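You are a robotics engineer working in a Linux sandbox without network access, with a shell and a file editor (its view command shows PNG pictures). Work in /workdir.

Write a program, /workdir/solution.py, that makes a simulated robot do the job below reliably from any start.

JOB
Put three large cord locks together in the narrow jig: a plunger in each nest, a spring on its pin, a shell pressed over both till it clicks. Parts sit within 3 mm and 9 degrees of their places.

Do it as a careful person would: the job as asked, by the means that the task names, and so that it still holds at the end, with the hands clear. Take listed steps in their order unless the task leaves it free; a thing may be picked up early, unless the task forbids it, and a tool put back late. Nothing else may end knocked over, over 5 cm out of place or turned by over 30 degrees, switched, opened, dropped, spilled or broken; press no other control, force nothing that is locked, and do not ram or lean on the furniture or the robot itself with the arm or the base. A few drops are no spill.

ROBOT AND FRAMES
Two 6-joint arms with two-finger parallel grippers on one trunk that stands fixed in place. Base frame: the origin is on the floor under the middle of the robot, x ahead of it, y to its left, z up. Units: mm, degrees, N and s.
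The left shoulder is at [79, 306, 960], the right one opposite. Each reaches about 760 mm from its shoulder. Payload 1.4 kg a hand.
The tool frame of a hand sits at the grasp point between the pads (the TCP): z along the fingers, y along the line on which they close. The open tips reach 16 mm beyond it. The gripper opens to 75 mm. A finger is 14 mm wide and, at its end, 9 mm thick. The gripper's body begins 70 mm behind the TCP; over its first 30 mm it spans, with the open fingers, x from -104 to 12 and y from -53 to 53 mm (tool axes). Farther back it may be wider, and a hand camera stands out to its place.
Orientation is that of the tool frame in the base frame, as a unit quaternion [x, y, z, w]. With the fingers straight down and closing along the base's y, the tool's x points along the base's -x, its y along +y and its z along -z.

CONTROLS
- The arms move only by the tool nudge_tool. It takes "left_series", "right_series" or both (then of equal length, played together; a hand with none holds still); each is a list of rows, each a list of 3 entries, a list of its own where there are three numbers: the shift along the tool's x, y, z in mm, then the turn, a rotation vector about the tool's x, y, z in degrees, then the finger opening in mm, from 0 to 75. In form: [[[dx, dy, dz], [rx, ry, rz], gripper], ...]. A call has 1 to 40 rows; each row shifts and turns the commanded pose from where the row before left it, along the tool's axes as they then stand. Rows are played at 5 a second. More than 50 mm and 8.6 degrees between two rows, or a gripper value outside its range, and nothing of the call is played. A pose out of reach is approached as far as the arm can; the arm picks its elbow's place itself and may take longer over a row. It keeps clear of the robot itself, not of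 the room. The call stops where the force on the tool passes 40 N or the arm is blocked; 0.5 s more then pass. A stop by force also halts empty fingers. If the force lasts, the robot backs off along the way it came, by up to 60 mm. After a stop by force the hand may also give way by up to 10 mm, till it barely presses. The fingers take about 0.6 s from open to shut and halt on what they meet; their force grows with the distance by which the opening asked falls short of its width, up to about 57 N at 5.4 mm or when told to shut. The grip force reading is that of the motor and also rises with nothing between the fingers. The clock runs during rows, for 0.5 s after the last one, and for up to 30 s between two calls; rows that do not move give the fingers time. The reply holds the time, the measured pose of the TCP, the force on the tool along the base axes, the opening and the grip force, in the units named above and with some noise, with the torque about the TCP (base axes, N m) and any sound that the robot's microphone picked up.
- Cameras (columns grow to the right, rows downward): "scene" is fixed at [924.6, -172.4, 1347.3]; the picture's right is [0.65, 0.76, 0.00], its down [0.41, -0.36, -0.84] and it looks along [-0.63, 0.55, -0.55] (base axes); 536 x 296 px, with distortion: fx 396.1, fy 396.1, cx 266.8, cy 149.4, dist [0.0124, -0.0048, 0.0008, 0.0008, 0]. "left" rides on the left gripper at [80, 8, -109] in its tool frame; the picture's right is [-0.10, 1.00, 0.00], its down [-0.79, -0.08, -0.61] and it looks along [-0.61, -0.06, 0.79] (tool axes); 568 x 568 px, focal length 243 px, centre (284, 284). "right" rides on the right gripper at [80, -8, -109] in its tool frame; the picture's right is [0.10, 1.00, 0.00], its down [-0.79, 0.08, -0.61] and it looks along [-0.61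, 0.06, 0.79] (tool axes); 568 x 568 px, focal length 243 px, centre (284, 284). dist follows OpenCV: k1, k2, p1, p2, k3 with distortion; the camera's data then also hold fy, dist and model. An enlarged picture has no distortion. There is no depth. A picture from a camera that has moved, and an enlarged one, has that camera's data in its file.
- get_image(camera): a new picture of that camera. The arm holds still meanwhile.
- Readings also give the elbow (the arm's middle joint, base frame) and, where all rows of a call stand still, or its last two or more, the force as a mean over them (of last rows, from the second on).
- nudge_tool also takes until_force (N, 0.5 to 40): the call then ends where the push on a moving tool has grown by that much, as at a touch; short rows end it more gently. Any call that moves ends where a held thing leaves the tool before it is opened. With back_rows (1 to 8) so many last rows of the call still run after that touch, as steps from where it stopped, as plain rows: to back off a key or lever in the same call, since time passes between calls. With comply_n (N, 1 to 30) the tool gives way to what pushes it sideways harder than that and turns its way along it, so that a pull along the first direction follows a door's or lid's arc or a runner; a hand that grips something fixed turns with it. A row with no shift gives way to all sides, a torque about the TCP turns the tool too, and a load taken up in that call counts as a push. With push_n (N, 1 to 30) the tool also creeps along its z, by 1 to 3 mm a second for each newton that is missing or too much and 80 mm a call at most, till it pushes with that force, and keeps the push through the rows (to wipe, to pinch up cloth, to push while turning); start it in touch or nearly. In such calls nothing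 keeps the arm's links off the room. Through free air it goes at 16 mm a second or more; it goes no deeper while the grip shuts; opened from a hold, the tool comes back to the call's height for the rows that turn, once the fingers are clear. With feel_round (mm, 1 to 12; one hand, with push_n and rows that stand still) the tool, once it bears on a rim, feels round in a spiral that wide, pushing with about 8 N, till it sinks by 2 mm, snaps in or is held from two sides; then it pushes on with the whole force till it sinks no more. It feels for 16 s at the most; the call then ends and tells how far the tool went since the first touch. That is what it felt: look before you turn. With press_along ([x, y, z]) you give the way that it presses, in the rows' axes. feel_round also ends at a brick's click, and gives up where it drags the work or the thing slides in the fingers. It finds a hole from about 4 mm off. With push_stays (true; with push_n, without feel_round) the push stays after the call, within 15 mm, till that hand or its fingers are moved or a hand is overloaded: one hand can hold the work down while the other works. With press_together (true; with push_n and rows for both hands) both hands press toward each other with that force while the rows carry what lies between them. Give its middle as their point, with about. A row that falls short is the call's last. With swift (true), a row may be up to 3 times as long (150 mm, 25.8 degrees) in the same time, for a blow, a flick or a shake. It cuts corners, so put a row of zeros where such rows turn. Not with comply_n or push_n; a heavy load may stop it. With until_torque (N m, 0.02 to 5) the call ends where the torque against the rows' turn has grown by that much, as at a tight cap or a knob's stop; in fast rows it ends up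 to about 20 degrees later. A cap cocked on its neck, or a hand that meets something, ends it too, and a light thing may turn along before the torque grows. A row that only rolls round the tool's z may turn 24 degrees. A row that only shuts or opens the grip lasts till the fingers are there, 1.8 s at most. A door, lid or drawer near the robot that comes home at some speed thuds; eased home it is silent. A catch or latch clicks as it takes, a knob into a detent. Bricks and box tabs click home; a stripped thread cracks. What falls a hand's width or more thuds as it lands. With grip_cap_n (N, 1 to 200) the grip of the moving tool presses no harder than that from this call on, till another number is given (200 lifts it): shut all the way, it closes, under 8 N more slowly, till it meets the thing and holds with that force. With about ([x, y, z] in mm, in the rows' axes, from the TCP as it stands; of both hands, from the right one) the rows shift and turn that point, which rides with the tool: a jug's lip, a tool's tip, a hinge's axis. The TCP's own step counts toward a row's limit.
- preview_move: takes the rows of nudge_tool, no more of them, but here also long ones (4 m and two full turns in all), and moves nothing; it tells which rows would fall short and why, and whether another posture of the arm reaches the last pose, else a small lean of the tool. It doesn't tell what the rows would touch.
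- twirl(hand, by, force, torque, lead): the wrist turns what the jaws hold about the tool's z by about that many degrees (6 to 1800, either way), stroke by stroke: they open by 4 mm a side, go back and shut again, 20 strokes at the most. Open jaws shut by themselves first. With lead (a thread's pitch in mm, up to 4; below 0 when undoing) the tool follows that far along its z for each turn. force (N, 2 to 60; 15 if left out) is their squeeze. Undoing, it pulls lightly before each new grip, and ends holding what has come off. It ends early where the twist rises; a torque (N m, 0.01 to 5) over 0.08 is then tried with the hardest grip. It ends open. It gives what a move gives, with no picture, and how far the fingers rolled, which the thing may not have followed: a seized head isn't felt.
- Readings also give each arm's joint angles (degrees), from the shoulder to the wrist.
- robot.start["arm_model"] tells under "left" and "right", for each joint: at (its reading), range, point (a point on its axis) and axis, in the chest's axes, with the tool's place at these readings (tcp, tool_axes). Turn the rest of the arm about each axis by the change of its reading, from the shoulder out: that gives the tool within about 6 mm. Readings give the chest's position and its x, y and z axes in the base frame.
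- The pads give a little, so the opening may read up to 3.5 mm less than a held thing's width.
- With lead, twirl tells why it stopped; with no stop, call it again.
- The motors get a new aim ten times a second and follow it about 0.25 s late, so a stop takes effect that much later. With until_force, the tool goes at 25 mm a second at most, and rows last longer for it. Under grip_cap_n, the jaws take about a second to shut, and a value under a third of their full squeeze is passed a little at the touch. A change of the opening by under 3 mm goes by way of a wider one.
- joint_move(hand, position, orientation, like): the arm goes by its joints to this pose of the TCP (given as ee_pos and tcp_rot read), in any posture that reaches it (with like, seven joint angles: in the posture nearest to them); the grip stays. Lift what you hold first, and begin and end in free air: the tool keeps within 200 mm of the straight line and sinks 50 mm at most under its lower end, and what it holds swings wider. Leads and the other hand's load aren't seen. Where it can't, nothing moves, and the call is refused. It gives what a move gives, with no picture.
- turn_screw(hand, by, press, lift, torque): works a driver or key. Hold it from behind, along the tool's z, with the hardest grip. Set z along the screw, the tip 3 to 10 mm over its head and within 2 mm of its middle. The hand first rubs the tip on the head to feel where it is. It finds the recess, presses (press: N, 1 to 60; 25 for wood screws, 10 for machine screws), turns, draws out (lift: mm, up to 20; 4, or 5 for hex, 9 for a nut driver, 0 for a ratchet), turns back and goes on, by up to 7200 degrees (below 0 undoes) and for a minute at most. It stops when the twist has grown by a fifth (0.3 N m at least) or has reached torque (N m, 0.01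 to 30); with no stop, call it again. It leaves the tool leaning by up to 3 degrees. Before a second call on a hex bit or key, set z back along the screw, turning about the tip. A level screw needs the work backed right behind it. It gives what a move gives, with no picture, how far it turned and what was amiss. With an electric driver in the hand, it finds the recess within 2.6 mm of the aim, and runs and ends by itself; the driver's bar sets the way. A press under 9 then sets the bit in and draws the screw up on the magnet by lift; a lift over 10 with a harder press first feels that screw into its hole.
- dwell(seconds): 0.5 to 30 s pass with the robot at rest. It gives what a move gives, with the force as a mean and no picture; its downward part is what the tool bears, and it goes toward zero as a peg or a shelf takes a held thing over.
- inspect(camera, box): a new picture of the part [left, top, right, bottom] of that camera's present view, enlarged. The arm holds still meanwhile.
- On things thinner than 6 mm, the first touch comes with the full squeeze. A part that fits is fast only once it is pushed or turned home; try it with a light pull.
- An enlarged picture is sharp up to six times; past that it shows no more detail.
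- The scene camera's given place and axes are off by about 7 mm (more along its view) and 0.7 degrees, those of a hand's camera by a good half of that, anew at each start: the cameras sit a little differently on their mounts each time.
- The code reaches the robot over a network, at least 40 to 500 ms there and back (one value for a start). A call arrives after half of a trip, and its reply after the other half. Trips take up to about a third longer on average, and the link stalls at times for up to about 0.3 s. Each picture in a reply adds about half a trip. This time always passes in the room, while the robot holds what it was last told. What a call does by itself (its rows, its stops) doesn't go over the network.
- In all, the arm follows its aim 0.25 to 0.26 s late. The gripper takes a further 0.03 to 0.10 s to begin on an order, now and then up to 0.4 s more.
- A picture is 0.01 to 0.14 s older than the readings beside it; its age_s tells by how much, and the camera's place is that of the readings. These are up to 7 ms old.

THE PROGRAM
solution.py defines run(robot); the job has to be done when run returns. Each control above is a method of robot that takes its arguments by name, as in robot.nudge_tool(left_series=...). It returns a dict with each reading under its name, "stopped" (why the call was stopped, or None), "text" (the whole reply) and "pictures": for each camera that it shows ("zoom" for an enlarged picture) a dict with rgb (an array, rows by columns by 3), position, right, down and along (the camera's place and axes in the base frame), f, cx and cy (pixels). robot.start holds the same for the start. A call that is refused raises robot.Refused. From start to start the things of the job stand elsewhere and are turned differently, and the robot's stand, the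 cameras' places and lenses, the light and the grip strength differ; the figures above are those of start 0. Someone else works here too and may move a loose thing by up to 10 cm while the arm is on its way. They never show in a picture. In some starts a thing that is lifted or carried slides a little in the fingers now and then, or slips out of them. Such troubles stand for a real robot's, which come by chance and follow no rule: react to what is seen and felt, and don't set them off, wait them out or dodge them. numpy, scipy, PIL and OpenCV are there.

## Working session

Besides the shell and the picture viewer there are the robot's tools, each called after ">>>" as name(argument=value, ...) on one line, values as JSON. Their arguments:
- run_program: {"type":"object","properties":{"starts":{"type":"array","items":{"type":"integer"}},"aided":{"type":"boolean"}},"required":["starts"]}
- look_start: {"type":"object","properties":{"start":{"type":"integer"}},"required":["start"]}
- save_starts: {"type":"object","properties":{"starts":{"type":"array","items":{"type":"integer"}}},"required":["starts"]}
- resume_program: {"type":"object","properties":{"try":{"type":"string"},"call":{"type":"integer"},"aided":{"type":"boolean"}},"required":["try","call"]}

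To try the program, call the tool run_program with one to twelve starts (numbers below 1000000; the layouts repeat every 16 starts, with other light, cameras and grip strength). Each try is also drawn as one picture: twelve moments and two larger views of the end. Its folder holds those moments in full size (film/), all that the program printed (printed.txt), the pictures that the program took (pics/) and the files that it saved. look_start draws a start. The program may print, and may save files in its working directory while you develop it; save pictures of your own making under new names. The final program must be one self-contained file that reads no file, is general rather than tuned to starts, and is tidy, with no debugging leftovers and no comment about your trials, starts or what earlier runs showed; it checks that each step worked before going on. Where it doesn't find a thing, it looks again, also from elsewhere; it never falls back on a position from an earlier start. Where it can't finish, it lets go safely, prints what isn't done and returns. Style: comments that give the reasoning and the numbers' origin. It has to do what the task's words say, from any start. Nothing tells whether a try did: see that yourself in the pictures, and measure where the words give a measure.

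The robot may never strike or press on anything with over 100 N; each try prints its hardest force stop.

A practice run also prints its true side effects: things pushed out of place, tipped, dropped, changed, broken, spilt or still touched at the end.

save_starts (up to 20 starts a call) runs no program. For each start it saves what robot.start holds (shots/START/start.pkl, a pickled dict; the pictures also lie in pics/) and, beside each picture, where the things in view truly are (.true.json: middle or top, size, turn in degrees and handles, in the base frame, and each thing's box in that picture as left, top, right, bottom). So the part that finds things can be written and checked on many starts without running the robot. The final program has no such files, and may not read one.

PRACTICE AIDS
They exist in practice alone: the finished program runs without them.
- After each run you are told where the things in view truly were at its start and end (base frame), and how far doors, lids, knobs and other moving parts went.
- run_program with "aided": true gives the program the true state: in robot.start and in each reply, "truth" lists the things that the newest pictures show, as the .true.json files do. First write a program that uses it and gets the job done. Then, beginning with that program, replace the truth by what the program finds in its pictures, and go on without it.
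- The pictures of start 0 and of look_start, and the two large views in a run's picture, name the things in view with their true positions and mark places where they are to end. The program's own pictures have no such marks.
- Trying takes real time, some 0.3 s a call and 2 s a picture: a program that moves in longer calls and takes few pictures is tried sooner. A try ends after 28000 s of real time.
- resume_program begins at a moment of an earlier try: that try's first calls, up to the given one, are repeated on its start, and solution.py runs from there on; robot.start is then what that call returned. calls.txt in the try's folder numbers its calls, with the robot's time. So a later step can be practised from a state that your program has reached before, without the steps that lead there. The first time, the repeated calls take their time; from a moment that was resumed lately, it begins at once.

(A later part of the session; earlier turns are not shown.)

```bash
cd /workdir/dev; cat p91_bench.py
```

```text
# ----------------------------------------------------------------------------
# The robot's picture of its work place. All poses are reckoned from the jig's.
# ----------------------------------------------------------------------------
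NESTS = range(3)


def miss(goal, actual, point=(0, 0, 0)):
    """How far a point (mm) and the turn (degrees) are off, in the goal's axes."""
    D = inv(goal) @ actual
    return np.r_[apply(D, point) - point, rotvec(D[:3, :3]) / DEG]


class Bench:
    def __init__(self, robot):
        self.arms = [Arm(robot, hand) for hand in ('left', 'right')]
        self.scene = Camera(robot, 'scene', Node(View(robot.start['pictures']['scene']).read))
        self.furniture = [Node(np.eye(4), block(*b)) for b in (CROSS_BAR, MAST)]
        self.blockers = self.furniture + [n for arm in self.arms for n in (arm.body, arm.limbs)]
        for camera in (self.scene, *(arm.camera for arm in self.arms)):
            camera.blockers = camera.whole.blockers = self.blockers
        self.jig = self.board = self.leaflet = None
        self.parts = []
        self.ghosts = []                      # parts that a closer look did not bear out
        self.unsure = set()                   # nests whose content is in doubt
        self.served = set()                   # the kinds and nests for which a part has been brought
        self.stale = True                     # something loose may lie elsewhere by now

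    def survey(self):
        """Set up the cameras and find the jig, the board and the leaflet."""
        for arm in self.arms:
            arm.calibrate()
            self.turn_aside(arm)
        if not any(self.find_jig(view, span) for view, span in self.overviews()):
            raise Mishap('the jig was not found')
        self.anchor()
        # The leaflet stands somewhere behind the jig, facing it.
        self.leaflet = Node(self.jig.T @ shift(0, 190, 0), LEAFLET)
        found = [Node(self.jig.T, block(*SIDEBOARD)), Node(self.jig.T @ NEXT_LEAFLET, LEAFLET), self.leaflet]
        self.furniture += found
        self.blockers += found
        slide_fit(self.scene.look(), self.leaflet, 90, 24, self.things)
        self.leaflet.reset(self.leaflet.T, None)

    @staticmethod
    def turn_aside(arm, share=1.0):
        """Swing the drawn-in arm outward, or a share of that way: this is safe before the room is known."""
        arm.follow(joint_line(arm.chain, arm.q, PARKED[arm.hand] * [share, 1, 1, 1, 1, 1], 35))

    def overviews(self):
        """Wide pictures, one after the other, each with how many mm a place in it may be off."""
        yield self.scene.look(), 30
        for arm in self.arms:
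            self.turn_aside(arm, -0.2)
            view = arm.look()
            self.turn_aside(arm)
            yield view, 90

    def find_jig(self, overview, span):
        """The brown board stands out best. The jig is about 138 mm behind it."""
        green, brown, _ = colours(overview.rgb)
        for guess in slab_guesses(overview, brown, green, TABLE + BOARD_TOP, (110, 64), 3):
            view, found = self.scene.look(guess[:3, 3] + TABLE * Z, 140 + span), []
            for turn in HALF_TURN:
                board = Node(shift(0, 0, TABLE) @ guess @ pose(turn), BOARD)
                support = slide_fit(view, board, span, 8)
                jig = Node(board.T @ shift(0, 138, 0), JIG_PLAIN)
                found.append((support + slide_fit(view, jig, 1.5 * span, 10, [board]), board, jig))
            support, board, jig = max(found, key=lambda f: f[0])
            if support > 1.3:
                self.board, self.jig = board, jig
                return True
        return False

    def anchor(self):
        """Settle the scene camera, the jig and the board together; from then on they are given."""
        cam, jig, board = self.scene.node, self.jig, self.board
        cam.reset(cam.local, spread(8, 0.8))
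        jig.shape = JIG
        views = [self.scene.look(T[:3, 3], 70) for T in (jig.T, board.T)]
        pairs = [(v, b) for v in views for b in (board, jig)]
        fit(pairs, blurs=(4, 3, 2, 1))
        jig.reset(jig.local, None)
        fit(pairs, blurs=(2, 1))
        for node in (cam, board):
            node.reset(node.local, None)

    def track(self):
        """Follow the board and the leaflet: they stand loose, so they may be moved or pushed."""
        whole, close = self.scene.look(), self.scene.look(self.board.T[:3, 3], 130)
        for view, thing, span, usual in ((whole, self.leaflet, 125, 0.55), (whole, self.board, 125, 0.55),
                                         (close, self.board, 6, 1.0)):
            probe, T = Probe(view, thing, self.things, 4, 4.0), thing.T
            if probe.n > 0.3 * probe.whole and probe.support() < usual:
                if slide_fit(view, thing, span, span / 4, self.things) > max(probe.support() + 0.1, 0.7):
                    self.stale |= norm(gap(thing.T, T)[:3]) > 6
                    T = thing.T
                thing.reset(T, None)

    # --- What is where ------------------------------------------------------
    @property
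    def things(self):
        return [self.jig, self.board, *self.parts]

    def loose(self, kind):
        return [p for p in self.parts if p.kind is kind and p.nest is None]

    def seated(self, kind, nest):
        return next((p for p in self.parts if p.kind is kind and p.nest == nest), None)

    def seat(self, kind, nest):
        """Where a part belongs: the spring and the shell go by the plunger, which has a little play."""
        plunger = None if kind is PLUNGER else self.seated(PLUNGER, nest)
        if plunger:
            return plunger.T @ shift(0, 0, kind.seat - PLUNGER.seat)
        return self.jig.T @ shift((nest - 1) * NEST_PITCH, 0, kind.seat)

    def nests_near(self, point, margin):
        x, y, _ = apply(inv(self.jig.T), point)
        return {n for n in NESTS if max(abs(x - (n - 1) * NEST_PITCH) - MOUTH[0], abs(y) - MOUTH[1]) < margin}

    def levels(self, point, margin):
        """The heights of the surfaces that lie within a margin of being under a point."""
        found, covered = [], False
        for thing, half, top in ((self.board, (110, 64), BOARD_TOP), (self.jig, (105, 26), NEST_FLOOR)):
            beyond = (np.abs(apply(inv(thing.T), point)[:2]) - half).max()
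            found += [TABLE + top] * bool(beyond < margin)
            covered |= beyond < -margin
        return found + [TABLE] * (not covered)

    def allowed(self, points):
        """Where on the table a part of this job may lie."""
        return ((outside(prism(self.jig.T, *WORK, (0, 99)), points) < 0)
                & (outside(leaflet_prism(self.leaflet.T, 8), points * [1, 1, 0] + TABLE * Z) > 0))

    def space(self, without=(), nest=None, extra=()):
        """The obstacles. Fingertips may come as close to the parts in `nest` as to the jig."""
        J, B = self.jig.T, self.board.T
        parts = [p for p in self.parts if p not in without and p.parent is None] + list(extra)
        floors = [prism(J, *MAT, (0, 0)), prism(B, (-110, 110), (-64, 64), (0, BOARD_TOP)),
                  prism(J, (-105, 105), (-26, 26), (0, NEST_FLOOR)), prism(J, (-128, 128), (-12, 12), (0, 6))]
        floors += [prism(J, (x - 19.7, x + 19.7), (-7.2, 7.2), (0, NEST_RIM)) for x in NEST_PITCH * np.arange(-1, 2)]
        floors += [prism_round(p) for p in parts if nest is not None and p.nest == nest]
        others = [prism_round(p) for p in parts if nest is None or p.nest != nest]
        others += [prism(B, *holder) for holder in BOARD_HOLDERS]
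        # What was not measured closely gets a margin.
        others += [leaflet_prism(self.leaflet.T, 12), leaflet_prism(J @ NEXT_LEAFLET, 12), prism(J, *SIDEBOARD, 15),
                   prism(J, *NEXT_PLACE, 5), prism(np.eye(4), *CROSS_BAR, 10)]
        return Space(floors, others)

    def spots(self, step, inset):
        return apply(self.jig.T, grid(*[np.arange(low + inset, high - inset, step) for low, high in WORK], [1.0]))

    def free_spots(self):
        """A dozen places on the mat, well apart, where a part can be set down in the scene camera's sight."""
        spots = self.spots(15, 50)
        room = self.space().gaps(spots)[:, 1:].min(1)
        seen = self.scene.whole.inside(self.scene.whole.project(spots), 12) & ~hidden(
            spots, self.scene.node.T[:3, 3], [self.jig, self.board, *self.furniture])
        merit = np.minimum(room, 90) - 30 * ~seen - 0.05 * np.linalg.norm(spots - self.jig.T[:3, 3], axis=1)
        spots, merit = spots[room > 33], merit[room > 33]
        return [spots[k] - Z for k in peaks(spots, merit, 70, 12)]

    # --- Getting about ------------------------------------------------------
    def park(self, but=None):
        for arm in self.arms:
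            if arm is not but and np.abs(arm.q - PARKED[arm.hand]).max() > 5 * DEG:
                self.drive(arm, PARKED[arm.hand])

    def travel(self, arm, q):
        """Go to joint readings, with the other arm out of the way."""
        self.park(but=arm)
        self.drive(arm, q)

    def drive(self, arm, q):
        # A part may stand anywhere unseen: on the board it is 37 mm high.
        space = Space([], [*self.space().planes, prism(self.jig.T, *MAT, (0, 33))])
        run_up = RUN_UP * np.sign(q[0] - arm.q[0])
        path = route(arm, q - run_up, space, next((p for p in self.parts if p.parent is arm.tool), None))
        if path is None:
            raise Mishap(f'no clear way was found for the {arm.hand} arm')
        arm.follow([*path, q - run_up, q - run_up / 2, q])
        if norm(gap(arm.chain.forward(q), arm.read)[:3]) > 20:
            raise Mishap(f'the {arm.hand} arm did not get there')

    def vantage(self, target, arms, merit):
        """Bring a hand's camera to where it looks down on a point past its fingers. merit(eye) rates a place."""
        options, space = [], self.space()
        for arm in arms:
            toward = heading(arm.chain.points[0] - target)
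            views = grid([230, 290, 370, 470, 580], [28, 40, 52], [-70, -45, -20, 0, 20, 45, 70])
            tools = []
            for far, slant, side in views:
                R = rot(Z * (toward + side * DEG)) @ rot(Y * slant * DEG)
                tool = R @ rot(X * np.pi) @ rot(Y * 12 * DEG)
                tools.append(pose(tool, target + far * R[:, 2] - tool @ arm.given_mount[:3, 3]))
            q, room = arm.chain.inverse(np.array(tools))
            clear = np.minimum(space.hand(np.array(tools), hand_balls(60), 40).min(0), space.links(arm.chain, q))
            for k in np.nonzero((room > 6 * DEG) & (q[:, 2] > 40 * DEG) & (clear > 35))[0]:
                eye = apply(tools[k], arm.given_mount[:3, 3])
                # A place that this arm has looked from before has less to add.
                used = sum(np.abs(q[k] - before).max() < 8 * DEG for before in arm.lookouts)
                options.append((merit(eye) - views[k] @ [1 / 300, 0, 0] - abs(views[k, 2]) / 400 - 0.3 * used
                                - 0.2 * (not arm.error.places), arm, q[k]))
        if not options:
            raise Mishap('no place was found to look from')
        _, arm, q = max(options, key=lambda o: o[0])
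        arm.lookouts.append(q)
        self.travel(arm, q)
        self.fix(arm)
        return arm

    def fix(self, arm):
        """Find the hand's true pose from a whole picture of the jig and the board."""
        view = arm.look()
        restore = remember([arm.tool])
        # Before the first fix the readings may be 6 degrees off, later under 2.
        support = register(view, arm.tool, [self.jig, self.board], 2 if arm.error.places else 7, self.parts,
                           1 if arm.error.places else 3)
        if support < 0.72:
            restore()
        arm.sync()
        return support

    def introduce(self, arm):
        """An arm does no fine work before its readings have been checked against the jig."""
        for x in (0, 80, -80):
            if not arm.error.places:
                self.vantage(apply(self.jig.T, [x, -70, 0]), [arm], lambda eye: 0.0)
        if not arm.error.places:
            raise Mishap(f'the {arm.hand} hand did not find the jig')

    # --- Taking stock -------------------------------------------------------
    def complete(self):
        return all(sum(p.kind is kind and p.doubt < 5 for p in self.parts) >= len(NESTS) for kind in KINDS)

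    def note(self, view):
        """Forget the loose parts that a view shows to be gone, and add those that are new in it."""
        for part in [p for p in self.parts if p.parent is None and (p.nest is None or p.kind is not SPRING)]:
            trial = Part(part.kind, part.T, spread(1, 2))
            others = [t for t in self.things if t is not part]
            fit([(view.frozen(), trial)], others, (3, 2, 1), 3.0)
            share = judge(view, trial, others)[0]
            if share is not None and share < 0.55:
                if part.nest is None:
                    self.parts.remove(part)
                elif not self.seated(SHELL, part.nest) or part.kind is SHELL:
                    self.unsure.add(part.nest)
        for part in find_parts(view, self.allowed, self.levels, self.parts, [self.jig, self.board]):
            part.doubt += 5 * sum(g.kind is part.kind and norm(g.T[:3, 3] - part.T[:3, 3]) < 6 for g in self.ghosts)
            nests = self.nests_near(part.T[:3, 3], 2)
            self.unsure |= nests
            self.parts += [] if nests else [part]
        for kind in KINDS:
            ranked = sorted((p for p in self.parts if p.kind is kind), key=lambda p: p.doubt)
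            self.parts = [p for p in self.parts if p not in ranked[len(NESTS):] or p.doubt < 1.5]

    def review(self, looks):
        """Find the loose parts with the scene camera and then, while some are missing, with the hands."""
        self.park()
        self.track()
        spots = self.spots(10, 0)
        spots = spots[self.allowed(spots)]
        spots[:, 2] = [self.levels(s, 0)[0] + 4 for s in spots]

        def shown(view):
            return view.inside(view.project(spots)) & ~view.blocked(spots, self.things)

        seen = shown(self.scene.whole)
        self.note(self.scene.scan(np.r_[spots[seen], spots[seen] + 30 * Z], 3.0))
        self.stale = False
        # A spring is easily missed against the jig and the board, and most parts lie near them.
        nearness = np.exp(-(np.linalg.norm(spots - apply(self.jig.T, [0, -60, 0]), axis=1) / 220) ** 2)
        chance = nearness * np.where(seen, 0.04 + 0.2 * (self.space().gaps(spots)[:, 1:3].min(1) < 20), 1)
        close = np.linalg.norm(spots[:, None] - spots[None, ::3], axis=2) < 100
        for _ in range(looks):
            if self.complete() or self.unsure:
                return
            k = (chance @ close).argmax()
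            near = close[:, k]
            arm = self.vantage(spots[::3][k], self.arms, lambda eye: 3 * np.average(
                ~hidden(spots[near], eye, [*self.things, self.leaflet]), weights=chance[near]))
            if arm.error.places:
                whole = arm.camera.whole
                view = arm.camera.scan(spots[near & whole.inside(whole.project(spots))], 3.2)
                self.note(view)
                chance[shown(view)] *= 0.15
                chance[near] *= 0.4
            self.introduce(arm)

    def examine(self, nest, arm=None):
        """See what a nest holds, and whether that sits right: from where an arm is, or from a good place."""
        middle = self.jig.T @ [(nest - 1) * NEST_PITCH, 0, SPRING.seat, 1]
        middle, before = middle[:3], {kind: self.seated(kind, nest) for kind in KINDS}
        others = [t for t in self.things if t not in before.values()]
        placed = arm is None
        if placed:
            # Heights show best from low down and across the jig.
            arm = self.vantage(middle, self.arms, lambda eye: abs(unit(eye - middle) @ self.jig.T[:3, 1])
                               - 3 * hidden(middle[None], eye, [*others, self.leaflet])[0])
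        own, scene = views = arm.look(middle, 45), self.scene.look(middle, 40)
        sights = [(own, self.jig, 2), (scene, arm.body, 2)]
        if not observe(sights, self.things)[0]:
            raise Mishap(f'nest {nest + 1} was not seen clearly')
        found = []
        for kind in (SHELL, PLUNGER):
            seat = self.jig.T @ shift((nest - 1) * NEST_PITCH, 0, kind.seat)
            share, T = seek_in_plane(views, kind, shift(0, 0, 4) @ seat, seat, 8, 24, others)
            if share > 0.66:
                found.append(Part(kind, T, spread(1, 2)))
                observe(sights + [(view, found[0], 0) for view in views], others)
                off = miss(seat, found[0].T)
                found[0].clicked = bool(before[kind] and before[kind].clicked)
                # Till it has clicked, the spring holds the shell 1.5 mm higher.
                found[0].home = off[2] < (0.75 if kind is SHELL and not found[0].clicked else 1.4) and norm(off[3:]) < 6
                break
        if found and found[0].kind is SHELL:
            # It hides the other two, which were checked as it came down.
            found += [before[k] for k in (PLUNGER, SPRING) if before[k]]
        elif found and found[0].home and (SPRING, nest) in self.served:
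            shows = spring_shows(own, found[0], others)
            if shows is None and not placed:
                return self.examine(nest)
            if shows or shows is None and before[SPRING]:
                found.append(Part(SPRING, found[0].T @ shift(0, 0, SPRING.seat - PLUNGER.seat), None))
                found[1].home = True
        for part in found:
            part.nest = nest
        self.parts = others[2:] + found
        self.unsure.discard(nest)
        self.stale |= any(part and not self.seated(kind, nest) for kind, part in before.items())
```

```bash
cd /workdir/dev; cat p92_job.py
```

```text
# ----------------------------------------------------------------------------
# Taking and placing.
# ----------------------------------------------------------------------------
# Where a part pauses on its way down: mm over its place, and how far its lower end may be off there
# (x, y, z in mm, then degrees). Just before it enters, the limits are about half of what the chamfers
# take up. Once it is in, only its height counts. No step is long enough to press hard if it is blocked.
ANY = np.inf
STAGES = {
    PLUNGER: [(10.0, (1.5, 1.2, 1.5, 2.0, 2.5, 2.0)), (1.0, (3.0, 3.0, 3.2, 8, 8, 8))],
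    SPRING: [(12.3, (1.2, 1.2, 1.5, 3.0, 3.0, ANY)), (SPRING.drop, (2.5, 2.5, 2.0, 12, 12, ANY))],
    SHELL: [(27.4, (1.5, 1.2, 1.5, 2.0, 2.5, 1.5)), (19.0, (2.5, 2.0, 2.5, 4, 4, 3)),
            (11.5, (ANY, ANY, 2.0, ANY, ANY, ANY)), (4.0, (ANY, ANY, 3.0, ANY, ANY, ANY))],
}
# Where to try, in mm along and across the jig. A spring finds its pin from 1.3 mm off; a shell finds
# its plunger from 0.9 mm across and 2.5 mm along.
SEARCH = (0, 0), (0, 0), (0, 0.8), (0, -0.8), (-1.2, 0), (1.2, 0), (0, 1.5), (0, -1.5)
# A shell clicks at 4 to 8 N.
PUSHES = 10, 16, 22


def lowest(T, shape):
    return apply(T, shape.corners)[:, 2].min()


def highest(T, shape):
    return apply(T, shape.corners)[:, 2].max()


class Job:
    def __init__(self, robot):
        self.bench = Bench(robot)
        self.order = [(kind, nest) for nest in NESTS for kind in KINDS]
        self.setbacks = collections.Counter()    # by nest
        self.nest = self.planner = None       # of the present step
        self.arm = self.held = None           # the arm at work, and the part in its hand
        self.hold = None                      # where that part was when the fingers shut, if it has kept to that
        self.offers = 0                       # how often that part has been brought to its nest
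        self.failed = []                      # grasps that came to nothing: the arm and the tool's pose

    # --- Guiding the hand by eye --------------------------------------------
    def watch(self, bodies, shaken=False):
        """Look with the hand's camera and the scene camera, and fit the hand and these bodies anew.

        Returns the hand's view. `shaken` allows for a carry since the last look.
        """
        bench, arm, held = self.bench, self.arm, self.held
        if held and arm.empty:
            raise Mishap(f'the {held.kind.name} is no longer in the hand')
        middle = np.mean([apply(arm.tool.T, FINGER_TIP * Z)] + [b.T[:3, 3] for b in bodies], 0)
        own, scene = arm.look(middle, 45), bench.scene.look(middle, 40)
        for body in bodies:
            if body is held and held.kind is SPRING and self.hold is not None:
                # Between the fingers too little of it shows to tell its tilt. It only slides along itself.
                cov = spread(0.05, 0.1)
                cov[:3, :3] += np.outer(self.hold[:3, 2], self.hold[:3, 2]) * 2 ** 2
                held.reset(self.hold @ shift(0, 0, miss(self.hold, held.local)[2]), cov)
            elif body is held:
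                # It may slide and turn between the pads, but hardly any other way.
                body.loosen(np.array([0.4, 0.03, 0.4]) * (1 + shaken), np.array([0.1, 1.5, 0.1]) * (1 + shaken))
            else:
                body.loosen([0.15, 0.15, 0.03], [0.3, 0.3, 0.01 if body.kind is SPRING else 0.5])
        seek = 2 + 2 * shaken
        sights = [(own, bench.jig, seek), (scene, arm.body, seek)]
        if not bench.nests_near(middle, 10):
            sights.insert(1, (own, bench.board, seek))
        sights += [(view, body, seek) for body in bodies for view in (scene, own)]
        seen = dict(zip(sights, observe(sights, bench.things)))
        if held and (seen[own, held, seek] or 0) < 0.7:
            share, T = seek_in_plane([own, scene], held.kind, held.T, arm.tool.T, 10, 48,
                                     [t for t in bench.things if t is not held])
            if share > max(seen[own, held, seek] or 0, 0.6):
                held.reset(inv(arm.tool.T) @ T, spread([1, 0.3, 1], [1, 3, 1]))
                if self.hold is not None and (np.abs(miss(self.hold, held.local)) > (3, 3, 9, 15, 15, ANY)).any():
                    self.hold = None
                seen = dict(zip(sights, observe([(view, body, 0) for view, body, _ in sights], bench.things)))
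        for body in bodies:
            results = [seen[view, body, seek] for view in (scene, own)]
            if not any(results) and (body is held or results != [None, None]):
                bench.unsure |= {body.nest} - {None}
                raise Mishap(f'the {body.kind.name} is not where it should be')
        return own

    def approach(self, goal, point, axes, stages, leeway, look):
        """Bring a point of the hand down in stages to goal(height), and check it by eye at each.

        At the first stage it tries till it is within a leeway across the arm's plane. If it is out of
        bounds at a later one, it goes back up and returns False.
        """
        arm, key = self.arm, stages[:3][-1][0]

        def aim(height):
            return arm.raked(goal(key), point, height - key) if height > key else goal(height)

        def within(height, limits):
            frame = pose(axes(), apply(aim(height), point))
            return np.abs(miss(frame, arm.tool.T @ inv(aim(height)) @ frame) / limits).max() < 1

        top, limits = stages[0]
        for attempt in range(8):
            arm.land(aim(top), point, leeway + (attempt == 0))
            look(0)
            # The joints' jitter is of the order of the limits, so these widen a little with each try.
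            more = 1 + 0.12 * attempt
            if within(top, more * np.array(limits)) and abs(arm.aside(aim(top), point)) < more * leeway:
                break
        else:
            raise Mishap('the hand did not get to its place')
        for stage, (height, limits) in enumerate(stages[1:], 1):
            arm.descend(lambda above: aim(height + above), point)
            look(stage)
            if not within(height, limits):
                arm.rise(top - height)
                return False
        return True

    def hover(self, tool, least):
        """Travel to at least so high over a pose, and as high as it takes to be 8 mm clear of all."""
        bench, arm = self.bench, self.arm
        tools = np.array([shift(0, 0, least + more) @ tool for more in range(0, 50, 5)])
        clear = bench.space().hand(tools, hand_balls(round(arm.opening))).min(0)
        goal = tools[np.where(arm.chain.inverse(tools)[1] > 2 * DEG, clear, -99).argmax()]
        way = gap(goal, arm.tool.T)
        if norm(way[:2]) > 10 or not -10 < way[2] < 15 or norm(way[3:]) > 10 * DEG:
            bench.travel(arm, arm.joints(goal))
            bench.fix(arm)

    # --- Taking ---------------------------------------------------------------
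    def grudge(self, arm, part, tools):
        """Further costs for grasps: where one has failed, other parts and other grasps go first."""
        costs = np.zeros(len(tools))
        for other, T in self.failed:
            if norm(apply(T, FINGER_TIP * Z) - part.T[:3, 3]) < 25:
                costs += 1 + 3 * (other is arm) * ((tools[:, :3, :3] * T[:3, :3]).sum((1, 2)) > 1 + 2 * np.cos(20 * DEG))
        return costs

    def confirm(self, part):
        """Identify a loose part anew, from close by and from two sides."""
        bench, arm = self.bench, self.arm
        bench.track()
        own, scene = views = arm.look(part.T[:3, 3], 55), bench.scene.look(part.T[:3, 3], 40)
        bench.parts.remove(part)
        observe([(own, bench.jig, 2), (own, bench.board, 2), (scene, arm.body, 8)], [*bench.things, part])
        arm.sync()
        found = identify(views, own.project(part.T[:3, 3]), [SPRING] if part.kind is SPRING else [PLUNGER, SHELL],
                         bench.levels, bench.things)
        if found is None:
            bench.ghosts.append(part)
            bench.stale = True
            raise Mishap(f'the {part.kind.name} does not lie where it was seen')
        bench.parts.append(found)
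        observe([(view, found, 0) for view in views], bench.things)
        return found

    def reach_for(self, grasp):
        """Bring the open hand over a part. Returns how far the fingertips are to go below its top."""
        part, self.arm = grasp.part, grasp.arm
        self.bench.introduce(self.arm)
        tool = part.T @ grasp.grip
        space = self.bench.space(without=[part], nest=part.nest)
        for play in (6.0, 4.5, grasp.play) if grasp.stroke is None else [grasp.play]:
            self.arm.opening = min(grasp.span + 2 * play, 75)
            if (space.hand(tool[None], hand_balls(grasp.span, play))[:, 0]
                    >= np.minimum(space.hand(tool[None], hand_balls(grasp.span, grasp.play))[:, 0], 4) - 0.01).all():
                break
        depth = highest(part.T, part.shape) - lowest(tool, finger_shape(self.arm.opening)) + 1.5
        self.hover(tool, depth + 20)
        return depth

    def fetch(self, kind, nest):
        """Take up a part for this step: a loose one, or the one that does not sit right in the nest."""
        bench, part = self.bench, self.bench.seated(kind, nest)
        if not part and not any(p.doubt < 5 for p in bench.loose(kind)):
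            bench.review(8)
            if bench.unsure:
                return
        parts = [part] if part else bench.loose(kind)
        if not parts:
            raise Mishap(f'no {kind.name} was found')
        self.planner = Planner(bench, kind, nest)
        if not part and self.planner.last.min() > 3 * REGRASP and (blocker := self.planner.blocker()):
            # This one is taken first, if only to be set down elsewhere.
            parts, kind = [blocker], blocker.kind
            self.planner = Planner(bench, kind, nest, parts)
        grasp = self.planner.grasp(parts, self.grudge)
        if grasp is None:
            bench.stale = True
            raise Mishap(f'no way was found to take a {kind.name}')
        attempt = grasp.arm, grasp.part.T @ grasp.grip
        try:
            self.reach_for(grasp)
            if not part:
                part = self.confirm(grasp.part)
                plan = self.planner.grasp([part], self.grudge) if part.kind is kind and not bench.stale else None
                if plan is None or plan.cost > grasp.cost + 2 + 8 * (len(parts) == 1):
                    return
                grasp = plan
            self.take(grasp)
        except Mishap:
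            self.failed.append(attempt)
            bench.unsure |= {grasp.part.nest} - {None}
            raise

    def take(self, grasp):
        arm, part, kind = grasp.arm, grasp.part, grasp.part.kind
        depth = self.reach_for(grasp)

        def goal(height):
            return shift(0, 0, height) @ part.T @ grasp.grip

        # The pads have 10 mm to catch the part with; a spring is only 5 wide.
        slack, play = 1.5 if kind is SPRING else 2.0, (arm.opening - grasp.span) / 2
        stages = [(depth + 2, (2.5, max(play - 2, 1), 2.5, 4, 5, 4)), (0, (slack, 1.8, 1.5, 3, 4, 3))]
        if not any(self.approach(goal, 12 * Z, lambda: goal(0)[:3, :3], stages, min(0.3 * play, 1.0),
                                 lambda stage: self.watch([part])) for _ in range(4)):
            raise Mishap(f'the fingers did not get round the {kind.name}')
        if grasp.stroke is not None:
            self.bench.stale = True
            # A millimetre too deep makes 3 to 4 N.
            arm.slide(Z * (goal(0)[2, 3] - arm.tool.T[2, 3] - 1))
            arm.slide(grasp.stroke)
            arm.rise(20)
            return
        before = inv(arm.tool.T) @ part.T
        arm.grip(0)
        if arm.empty or arm.width > (grasp.span if grasp.rough else grasp.width) + 1.5:
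            raise Mishap(f'the grip is not as wide as the {kind.name}')
        # The pads centre the part and square it up.
        if arm.width < grasp.width + 1.5:
            across = before[:3, :3] @ grasp.axis
            before = pose(swing(across, Y * np.sign(across[1])) @ before[:3, :3], before[:3, 3])
        before[1, 3] = 0
        part.parent, self.held, self.offers = arm.tool, part, 0
        part.reset(before, spread([1.0, 0.2, 1.0], [1.0, 3.0, 1.0]) * (9 if grasp.rough else 1))
        self.hold = None if grasp.rough else before
        if kind is SHELL and part.nest is not None and (
                part.clicked or miss(self.bench.seat(kind, part.nest), part.T)[2] < 4):
            self.press()
        else:
            part.nest, part.home = None, False
            arm.rise(depth + 12)
            self.watch([part], True)

    # --- Placing --------------------------------------------------------------
    def deliver(self):
        """Put the held part in its nest. If that cannot be done with this hold, set it down for another."""
        wanted = (self.held.kind, self.nest) in self.next_steps() and self.nest not in self.bench.unsure
        self.offers += 1
        if self.offers > 6:
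            self.put_away()
            return
        target, final = self.planner.target(self.arm, self.held, 0 if wanted and self.offers <= 3 else np.inf)
        if final:
            self.insert(target)
        else:
            self.set_down(target)

    def lower(self, place, stages, leeway, below=()):
        """Carry the held part to place() and bring it down there in stages.

        If it comes to rest on the way, the eyes may be a little off: the next tries are round about.
        """
        bench, arm, part, first = self.bench, self.arm, self.held, self.held.local

        def goal(height):
            return shift(offset + height * Z) @ place() @ inv(part.local)

        def look(stage):
            view = self.watch([part] if stage else [*below, part], stage is None)
            if norm(miss(first, part.local)[3:]) > 9:
                raise Mishap(f'the {part.kind.name} has turned in the fingers')
            if part.kind is SHELL and below and not stage:
                if spring_shows(view, below[0], [t for t in bench.things if t is not below[0]]) is False:
                    bench.unsure.add(self.nest)
                    raise Mishap('the spring is not on its pin')

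        offset = np.zeros(3)
        self.hover(goal(0), stages[0][0] + 14)
        look(None)
        for step in SEARCH:
            offset = bench.jig.T[:3, :2] @ step
            foot = apply(inv(goal(0)), place()[:3, 3] + offset - part.kind.height(place()[:3, :3]) * Z)
            if self.approach(goal, foot, lambda: bench.jig.T[:3, :3], stages, leeway, look):
                return
        raise Mishap(f'the {part.kind.name} did not go in')

    def insert(self, target):
        bench, part, kind, nest = self.bench, self.held, self.held.kind, self.nest
        twin = inv(bench.seat(kind, nest)) @ target
        bench.served.add((kind, nest))
        self.lower(lambda: bench.seat(kind, nest) @ twin, STAGES[kind], 0.45,
                   [] if kind is PLUNGER else [bench.seated(PLUNGER, nest)])
        part.nest = nest
        if kind is SHELL:
            self.press()
        else:
            self.let_go()
            bench.examine(nest, self.arm)

    def press(self):
        """Push the held shell down, harder step by step till it clicks, and let go."""
        arm, shell = self.arm, self.held
        arm.sounds.clear()
        arm.slide(-Z * max(miss(self.bench.seat(SHELL, shell.nest), shell.T)[2] - 1.5, 0))
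        push = 0
        for harder in PUSHES:
            if not shell.clicked and arm.load < PUSHES[-1] or not push:
                arm.bear_down(push, harder)
                push = harder
                shell.clicked |= any(word in sound for sound in arm.sounds for word in ('snap', 'click'))
        arm.bear_down(push, 0)
        self.let_go()
        self.bench.examine(shell.nest, arm)

    def set_down(self, target):
        part = self.held
        self.lower(lambda: target, [(5.0, (8, 8, 2.0, 3, 3, ANY))], 5.0)
        self.arm.slide(-Z * (lowest(part.T, part.shape) - TABLE - 0.3))
        self.let_go()
        self.confirm(part)

    def put_away(self):
        """Set down by touch what the hand holds, as it is, on the nearest free spot."""
        bench, arm = self.bench, self.arm
        base, tip = arm.chain.points[0], apply(arm.tool.T, FINGER_TIP * Z)
        tools = []
        for spot in bench.free_spots():
            turn = screw(Z, tip, heading(spot - base) - heading(tip - base))
            tools.append(shift(spot + 6 * Z - tip) @ turn @ arm.tool.T)
        tools = np.array(tools)
        costs = tool_costs(arm, tools, round(arm.width + 1), bench.space(), bench.scene.node.T[:3, 3], 1.0)
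        self.hover(tools[costs.argmin()], 40)
        while arm.load < TOUCH and lowest(arm.tool.T, finger_shape(arm.width)) > TABLE + 4:
            arm.slide(-2.5 * Z)
        self.let_go()
        bench.stale = True

    def let_go(self):
        arm, part = self.arm, self.held
        T = part.T
        self.bench.unsure |= {part.nest} - {None}
        part.parent = self.held = None
        part.reset(T, spread(1, 3))
        arm.grip(arm.width + 9)
        arm.rise(highest(T, part.shape) - lowest(arm.tool.T, finger_shape(arm.width)) + 14)

    # --- The whole job --------------------------------------------------------
    def recover(self):
        """Get the hand into free air after a mishap, and find out whether it still holds its part."""
        bench, arm, part = self.bench, self.arm, self.held
        if arm is None:
            return
        if part and part.nest is not None:
            self.let_go()
        elif not part and not arm.empty:
            arm.grip(arm.width + 6)
        arm.rise(max(TABLE + 60 - lowest(arm.tool.T, finger_shape(arm.width)), 0) + 15 * (part is not None))
        if self.held and arm.empty:
            bench.parts.remove(part)
            bench.unsure |= bench.nests_near(part.T[:3, 3], 30)
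            bench.stale, self.held = True, None
        elif self.held:
            self.offers += 1
            if self.offers <= 6:
                bench.fix(arm)
                self.watch([part], True)

    def undone(self):
        return [step for step in self.order if not (self.bench.seated(*step) and self.bench.seated(*step).home)]

    def next_steps(self):
        """The first open step of each nest, in order. A nest that keeps giving trouble waits, then is given up."""
        firsts = {}
        for kind, nest in self.undone():
            firsts.setdefault(nest, (kind, nest))
        return sorted((step for step in firsts.values() if self.setbacks[step[1]] < 20),
                      key=lambda step: self.setbacks[step[1]] // 5)

    def advance(self):
        """Do the next thing that is due. Returns False if there is none."""
        bench = self.bench
        if bench.leaflet is None:
            if self.setbacks[None] >= 3:
                return False
            bench.survey()
            self.order = best_order(bench)
        elif self.held:
            self.deliver()
        elif bench.unsure:
            bench.examine(min(bench.unsure))
        elif bench.stale:
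            bench.review(4)
        elif self.next_steps():
            kind, self.nest = self.next_steps()[0]
            self.fetch(kind, self.nest)
        else:
            return False
        return True

    def work(self):
        troubled = checked = False
        for _ in range(200):
            try:
                if troubled:
                    self.recover()
                troubled = False
                if not self.advance():
                    if checked:
                        return
                    self.bench.stale = checked = True
            except Exception as trouble:
                print('Setback:', trouble)
                troubled = True
                self.setbacks[self.nest] += 1
                if sum(self.setbacks.values()) > 60:
                    return

    def finish(self):
        """Leave both hands empty and out of the way, and tell what is not done."""
        for step in (self.recover, lambda: self.held and self.put_away(), self.bench.park):
            try:
                step()
            except Exception as trouble:
                print('While clearing away:', trouble)
        for kind, nest in self.undone():
            print(f'Not done: the {kind.name} of nest {nest + 1}.')
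        if not self.undone():
            print('All three cord locks are put together.')


def run(robot):
    job = Job(robot)
    job.work()
    job.finish()
```

```bash
cd /workdir/dev; cat x_rec.py x_exp.py; cat lg.sh; cat snap.py; cat dump.py
```

```text
# ---- development only: record and replay -----------------------------------
import pickle as _pk, os as _os, time as _time, traceback as _tb
class Rec:
    """Records all calls, or replays those of the log `old`."""
    def __init__(s, robot, old=None):
        s.r = robot; s.n = 0; s.t = 0; s.live = robot is not None
        s.Refused = robot.Refused if s.live else type('Refused', (Exception,), {})
        if s.live: s.start = robot.start; s.f = open('rec.pkl', 'wb'); _pk.dump(dict(s.start), s.f)
        else: s.f = open(old, 'rb'); s.start = _pk.load(s.f)
    def __getattr__(s, name):
        def call(**k):
            if s.live:
                r = dict(getattr(s.r, name)(**k)); _pk.dump((name, k, r), s.f); s.f.flush()
            else:
                try: nm, ko, r = _pk.load(s.f)
                except EOFError: raise SystemExit('end of log')
                if nm != name or k.get('camera') != ko.get('camera') or set(k) != set(ko): raise SystemExit(f'replay diverged at {s.n + 1}: {name} {list(k)} {k.get("camera")} vs {nm} {list(ko)} {ko.get("camera")}')
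                k = ko
            s.n += 1; s.t = r.get('time', s.t); s.last = (name, k, r)
            return r
        return call
def showgap(A, B):
    d = gap(A, B); return f'{d[:3].round(1)} {(d[3:] / DEG).round(1)}'
def draw(view, bodies, up=1, gamma=0.7, step=5, crop=None):
    im = (255 * (view.rgb / 255.) ** gamma).astype(np.uint8); im = cv2.resize(im, None, fx=up, fy=up, interpolation=cv2.INTER_CUBIC)
    for b in bodies:
        p = b.shape.probe(view, b, bodies, 4, step)
        if not p.n: continue
        s = p.pull(np.zeros(p.n), 1.0)[1]
        for (u, v), k in zip(getattr(p, 'marks', p.uv), np.resize(s, len(getattr(p, 'marks', p.uv)))):
            cv2.circle(im, (int(round(((u + .5) * up - .5) * 8)), int(round(((v + .5) * up - .5) * 8))), 6, (255, 255, 0) if k > .5 else (255, 0, 0), -1, cv2.LINE_AA, 3)
    if crop is not None: im = im[crop[1] * up:crop[3] * up, crop[0] * up:crop[2] * up]
    return im
np.set_printoptions(precision=2, suppress=True, linewidth=220)
import builtins as _b
_logf = []; _R = [None]
def print(*a, **k):
    if not _logf: _logf.append(open('log.txt', 'w'))
    _b.print(*a, **k, file=_logf[0]); _logf[0].flush()
    if a and str(a[0]).startswith(('Setback', 'While', 'Not done', 'All three')):
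        import sys; e = sys.exc_info()[1]
        if e is not None and not isinstance(e, Mishap): _b.print(_tb.format_exc(), file=_logf[0]); _b.print('BUG', _tb.format_exc()[-400:])
        _b.print(f'[{_R[0].n}]', *a)
    if _os.environ.get('ECHO'): _b.print(*a, **k)
def shot(n, views, bodies):
    ims = [draw(v, bodies, step=6) for v in views]; h = max(i.shape[0] for i in ims)
    ims = [cv2.resize(i[:, 120:416] if i.shape[0] < 400 else i, (h, h), interpolation=cv2.INTER_CUBIC) for i in ims]
    im = np.hstack(ims); cv2.putText(im, str(n), (4, 22), 0, .8, (255, 0, 255), 2)
    cv2.imwrite(f'w{n:04d}.jpg', im[..., ::-1])
def _wrap(owner, name, before=None, after=None):
    g = owner if isinstance(owner, dict) else None
    f = g[name] if g else getattr(owner, name)
    def w(*a, **k):
        ctx = before(*a, **k) if before else None
        t0 = _time.process_time(); r = f(*a, **k)
        if after: after(r, ctx, _time.process_time() - t0, *a, **k)
        return r
    if g: g[name] = w
    else: setattr(owner, name, w)
_J = [None]
def _nm(b):
    B = _J[0].bench
    return b.kind.name[:2] if isinstance(b, Part) else 'jig' if b is B.jig else 'brd' if b is B.board else 'fng'
def _jig(T):
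    return apply(inv(_J[0].bench.jig.T), T[:3, 3]).round(1)
def _part(p):
    return f'{p.kind.name} {_jig(p.T)} up {p.T[2, :3].round(1)} doubt {p.doubt:.1f} nest {p.nest} home {p.home}'
def _obs(r, ctx, t, sights, others=(), **k):
    bodies = list(dict.fromkeys(b for _, b, _ in sights)); views = list(dict.fromkeys(v for v, _, _ in sights))
    arm = _J[0].arm
    print('    obs', _R[0].n, ' '.join(_nm(b) + ('o' if v.size[1] > 400 else 's') + ('-' if x is None else f'{x * 100:.0f}') for (v, b, _), x in zip(sights, r)),
          *[f'| {_nm(b)} {showgap(b.local, b.prior)}' for b in bodies if isinstance(b, Part) and (norm(gap(b.local, b.prior)[:3]) > 0.8 or norm(gap(b.local, b.prior)[3:]) > 2 * DEG)],
          *[f'| tool {showgap(a.tool.T, a.tool.prior)}' for a in _J[0].bench.arms if norm(gap(a.tool.T, a.tool.prior)[:3]) > 1.5])
    shot(_R[0].n, sorted(views, key=lambda v: -v.size[1]), bodies)
_wrap(globals(), 'observe', after=_obs)
_wrap(globals(), 'seek_in_plane', after=lambda r, c, t, views, kind, T, frame, *a: print('    seek', kind.name, round(r[0], 2), miss(pose(frame[:3, :3], T[:3, 3]), r[1] @ inv(T) @ pose(frame[:3, :3], T[:3, 3])).round(1), f'cpu {t:.1f}'))
def _spr(r, c, t, view, plunger, others):
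    side = unit(np.cross(plunger.T[:3, 2], plunger.T[:3, 3] - view.cam.T[:3, 3])); axis = apply(plunger.T, np.linspace(15.45, 19.64, 9)[:, None] * Z)
    w = view.sample(view.wires(plunger.T).tone[..., 0], view.project(axis + np.array([-1.5, 0, 1.5, -7, -6, 6, 7])[:, None, None] * side)).mean(1) / 100
    print('    spring?', r, w.round(2))
_wrap(globals(), 'spring_shows', after=_spr)
_wrap(globals(), 'best_order', after=lambda r, c, t, b: print('order', [k.name[:2] + str(n) for k, n in r], f'cpu {t:.0f}'))
_wrap(Bench, 'fix', after=lambda r, c, t, s, arm: print('   fix', _R[0].n, arm.hand, round(r, 2)))
_wrap(Bench, 'survey', after=lambda r, c, t, s: print('survey', _R[0].n, s.jig.T[:3, 3].round(), 'board', _jig(s.board.T), 'leaflet', _jig(s.leaflet.T), f'cpu {t:.0f}'))
_wrap(Bench, 'track', lambda s: (s.board.T, s.leaflet.T), lambda r, c, t, s: [print('   MOVED', n, showgap(b.T, T)) for n, b, T in zip(('board', 'leaflet'), (s.board, s.leaflet), c) if not np.allclose(b.T, T)])
def _note(r, old, t, s, view):
    print('  note', _R[0].n, f'cpu {t:.0f}', 'unsure', s.unsure)
    for p in old:
        if p not in s.parts: print('   gone', _part(p))
    for p in s.parts:
        if p not in old: print('   found', _part(p))
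    cv2.imwrite(f'n{_R[0].n:04d}.jpg', draw(view, s.things)[..., ::-1])
_wrap(Bench, 'note', lambda s, v: list(s.parts), _note)
_wrap(Bench, 'review', lambda s, n: print(f'review t={_R[0].t:.0f}'))
_wrap(Bench, 'examine', after=lambda r, c, t, s, nest, arm=None: print('  examine', _R[0].n, nest, [(p.kind.name, p.home, p.clicked, str(miss(s.jig.T @ shift((nest - 1) * NEST_PITCH, 0, p.kind.seat), p.T)[:3].round(1))) for p in s.parts if p.nest == nest]))
def _gr(g, c, t, s, parts, grudge):
    if g is None: return print('  NO GRASP', s.last.min())
    T = g.part.T @ g.grip
    print(f'  grasp {g.arm.hand} cost {g.cost:.1f} (seat {s.last.min():.1f}) {_jig(g.part.T)} axis {g.axis.round(1)} tilt {np.arccos(-T[2, 2]) / DEG:.0f} rough {g.rough} stroke {g.stroke} cpu {t:.0f}')
_wrap(Planner, 'grasp', after=_gr)
_wrap(Planner, 'target', after=lambda r, c, t, s, arm, part, sc: print(f'  target t={_R[0].t:.0f} final {r[1]} {_jig(r[0])} up {r[0][2, :3].round(1)} tilt {np.arccos(-(r[0] @ inv(part.local))[2, 2]) / DEG:.0f} cpu {t:.0f}'))
_wrap(Job, 'fetch', lambda s, kind, nest: print(f'FETCH {kind.name} {nest} t={_R[0].t:.0f} call {_R[0].n}'))
_wrap(Job, 'confirm', after=lambda r, c, t, s, part: print('  confirm', _R[0].n, _part(r), 'moved', gap(r.T, part.T)[:3].round(1)))
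_wrap(Job, 'put_away', lambda s: print('  PUT AWAY'))
_wrap(Arm, 'grip', after=lambda r, c, t, s, o: print('   grip', _R[0].n, round(o, 1), s.width, s.sounds[-1] if s.sounds[-1] != 'None' else ''))
_wrap(Arm, 'bear_down', after=lambda r, c, t, s, a, b: print('   bear', _R[0].n, b, s.force, s.sounds[-1]))
_wrap(Arm, 'slide', after=lambda r, c, t, s, d, p=0: print('   slide', _R[0].n, d.round(1), s.force, s.sounds[-1]))
_ap = Job.approach
def _approach(s, goal, point, axes, stages, leeway, look):
    arm, key = s.arm, stages[:3][-1][0]
    def lk(stage):
        look(stage); h = stages[stage][0]; A = arm.raked(goal(key), point, h - key) if h > key else goal(h); F = pose(axes(), apply(A, point))
        print(f'   at {h:.1f} miss', miss(F, arm.tool.T @ inv(A) @ F).round(1), f'side {arm.aside(A, point):.1f} F{arm.force[2]:.0f} n{_N[0]}', arm.sounds[-1] if arm.sounds[-1] != 'None' else ''); _N[0] = 0
    _N[0] = 0
    r = _ap(s, goal, point, axes, stages, leeway, lk)
    if not r: print('   BLOCKED')
    return r
Job.approach = _approach
_N = [0]
_wrap(Arm, 'follow', lambda *a, **k: _N.__setitem__(0, _N[0] + 1))
def begin(robot, old=None):
    _R[0] = Rec(robot, old); _J[0] = Job(_R[0]); return _J[0]
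#!/bin/bash
# usage: lg.sh 019_start0 [width] -> compact log
cat /workdir/runs/$1*/log.txt | sed 's/np.float64//g; s/np.True_/T/g; s/np.False_/F/g; s/\[ */[/g; s/  */ /g; s/-0\. /0 /g; s/-0\.\]/0]/g; s/\([0-9]\)\. /\1 /g; s/\([0-9]\)\.\]/\1]/g; s/ \]/]/g' | cut -c1-${2:-170}
from env import *
import time
_recs={}
def calls(run):
    if run not in _recs:
        _recs.clear(); _recs[run]=loadrec(run)
    return _recs[run]
class Fake:
    """Gives the recorded replies from call n on, whatever is asked."""
    def __init__(s,run,n): s.start,s.L=calls(run); s.n=n
    def __getattr__(s,name):
        def call(**k):
            nm,ko,r=s.L[s.n]; s.n+=1
            assert ko.get('camera')==k.get('camera'),(s.n,name,k,nm,ko.get('camera'))
            return r
        return call
def _vs(s,d):
    s.__dict__.update(d); s.fields,s.redrawn={},{}
    if 'tone' not in dir(View):
        tone=np.sqrt(s.rgb.astype(np.float32)*255+800); s.tone,s.grey=cv2.GaussianBlur(tone,(0,0),0.7),cv2.GaussianBlur(tone.mean(2),(0,0),0.45)
def snap(f,robot=True):
    run=f.split('/')[-2]; n=int(f.split('/')[-1][:4]); R=Fake(run,n) if robot else None
    class U(pickle.Unpickler):
        def find_class(s,m,name): return globals()[name] if m=='sol' else super().find_class(m,name)
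        def persistent_load(s,p): return R if p=='ROBOT' else eval(p,globals())
    View.__setstate__=_vs
    try: job,a,k=U(open(f,'rb')).load()
    finally: del View.__setstate__
    for arm in job.bench.arms:
        if not hasattr(arm,'idle'): arm.idle=np.zeros(6,bool)
    return job,a,k
def snaps(what,runs='*'): return sorted(f for r in runs.split() for f in glob.glob(f'/workdir/data/{r}*/*_{what}.pkl'))
def tag(f): return f.split('/')[-2].replace('_start','_')+':'+f.split('/')[-1][:4].lstrip('0')
# usage: dump.py <run>  -> /workdir/data/<run>/NNNN_what.pkl : snapshots of the job before note / watch / confirm / examine
import sys,os,glob,pickle,types,numpy as np
name=sys.argv[1]; run=glob.glob(f'/workdir/runs/{name}*')[0]; out=f'/workdir/data/{name}'; os.makedirs(out,exist_ok=True); os.chdir(out)
M=sys.modules['sol']=types.ModuleType('sol'); G=M.__dict__; exec(open(run+'/solution.py').read(),G)
G['shot']=lambda *a:None
H={}; exec(open('/workdir/dev/x_rec.py').read().split('def showgap')[0],H); G['Rec']=H['Rec']
hs=G['hand_shape']
def hand_shape(w): s=hs(w); s.width=w; return s
G['hand_shape']=hand_shape
saved={}
named={id(G[k]):k for k in('JIG','JIG_PLAIN','BOARD','LEAFLET','PLUNGER','SPRING','SHELL')}; named.update({id(G[k].shape):k+'.shape' for k in('PLUNGER','SPRING','SHELL')})
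class P(pickle.Pickler):
    def persistent_id(s,o):
        if id(o) in named: return named[id(o)]
        if isinstance(o,H['Rec']): return 'ROBOT'
        if isinstance(o,M.Planner): return 'None'
        if isinstance(o,M.Shape) and hasattr(o,'width'): return f'hand_shape({float(o.width)})'
        if isinstance(o,np.ndarray) and o.dtype==np.uint8 and o.ndim==3:
            key=str(hash(o[::7,::7].tobytes())%10**12)
            if key not in saved: saved[key]=1; np.save(key+'.npy',o)
            return f'np.load("{out}/{key}.npy")'
M.View.__getstate__=lambda s:{k:v for k,v in s.__dict__.items() if k not in('tone','grey','fields','redrawn')} if DUMP[0] else s.__dict__
M.ReadingError.__getstate__=lambda s:dict(s.__dict__,solver=None)
DUMP=[0]
def hook(cls,what):
    f=getattr(cls,what)
    def w(s,*a,**k):
        DUMP[0]=1; n=G['_R'][0].n
        with open(f'{n:04d}_{what}.pkl','wb') as o: P(o).dump((G['_J'][0],a,k))
        DUMP[0]=0
        return f(s,*a,**k)
    setattr(cls,what,w)
for c,w in((M.Bench,'note'),(M.Bench,'review'),(M.Job,'watch'),(M.Job,'confirm'),(M.Bench,'examine')): hook(c,w)
try: G['run'](None,run+'/rec.pkl')
except SystemExit as e: print(e)
print(name,'done',G['_R'][0].n)
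```

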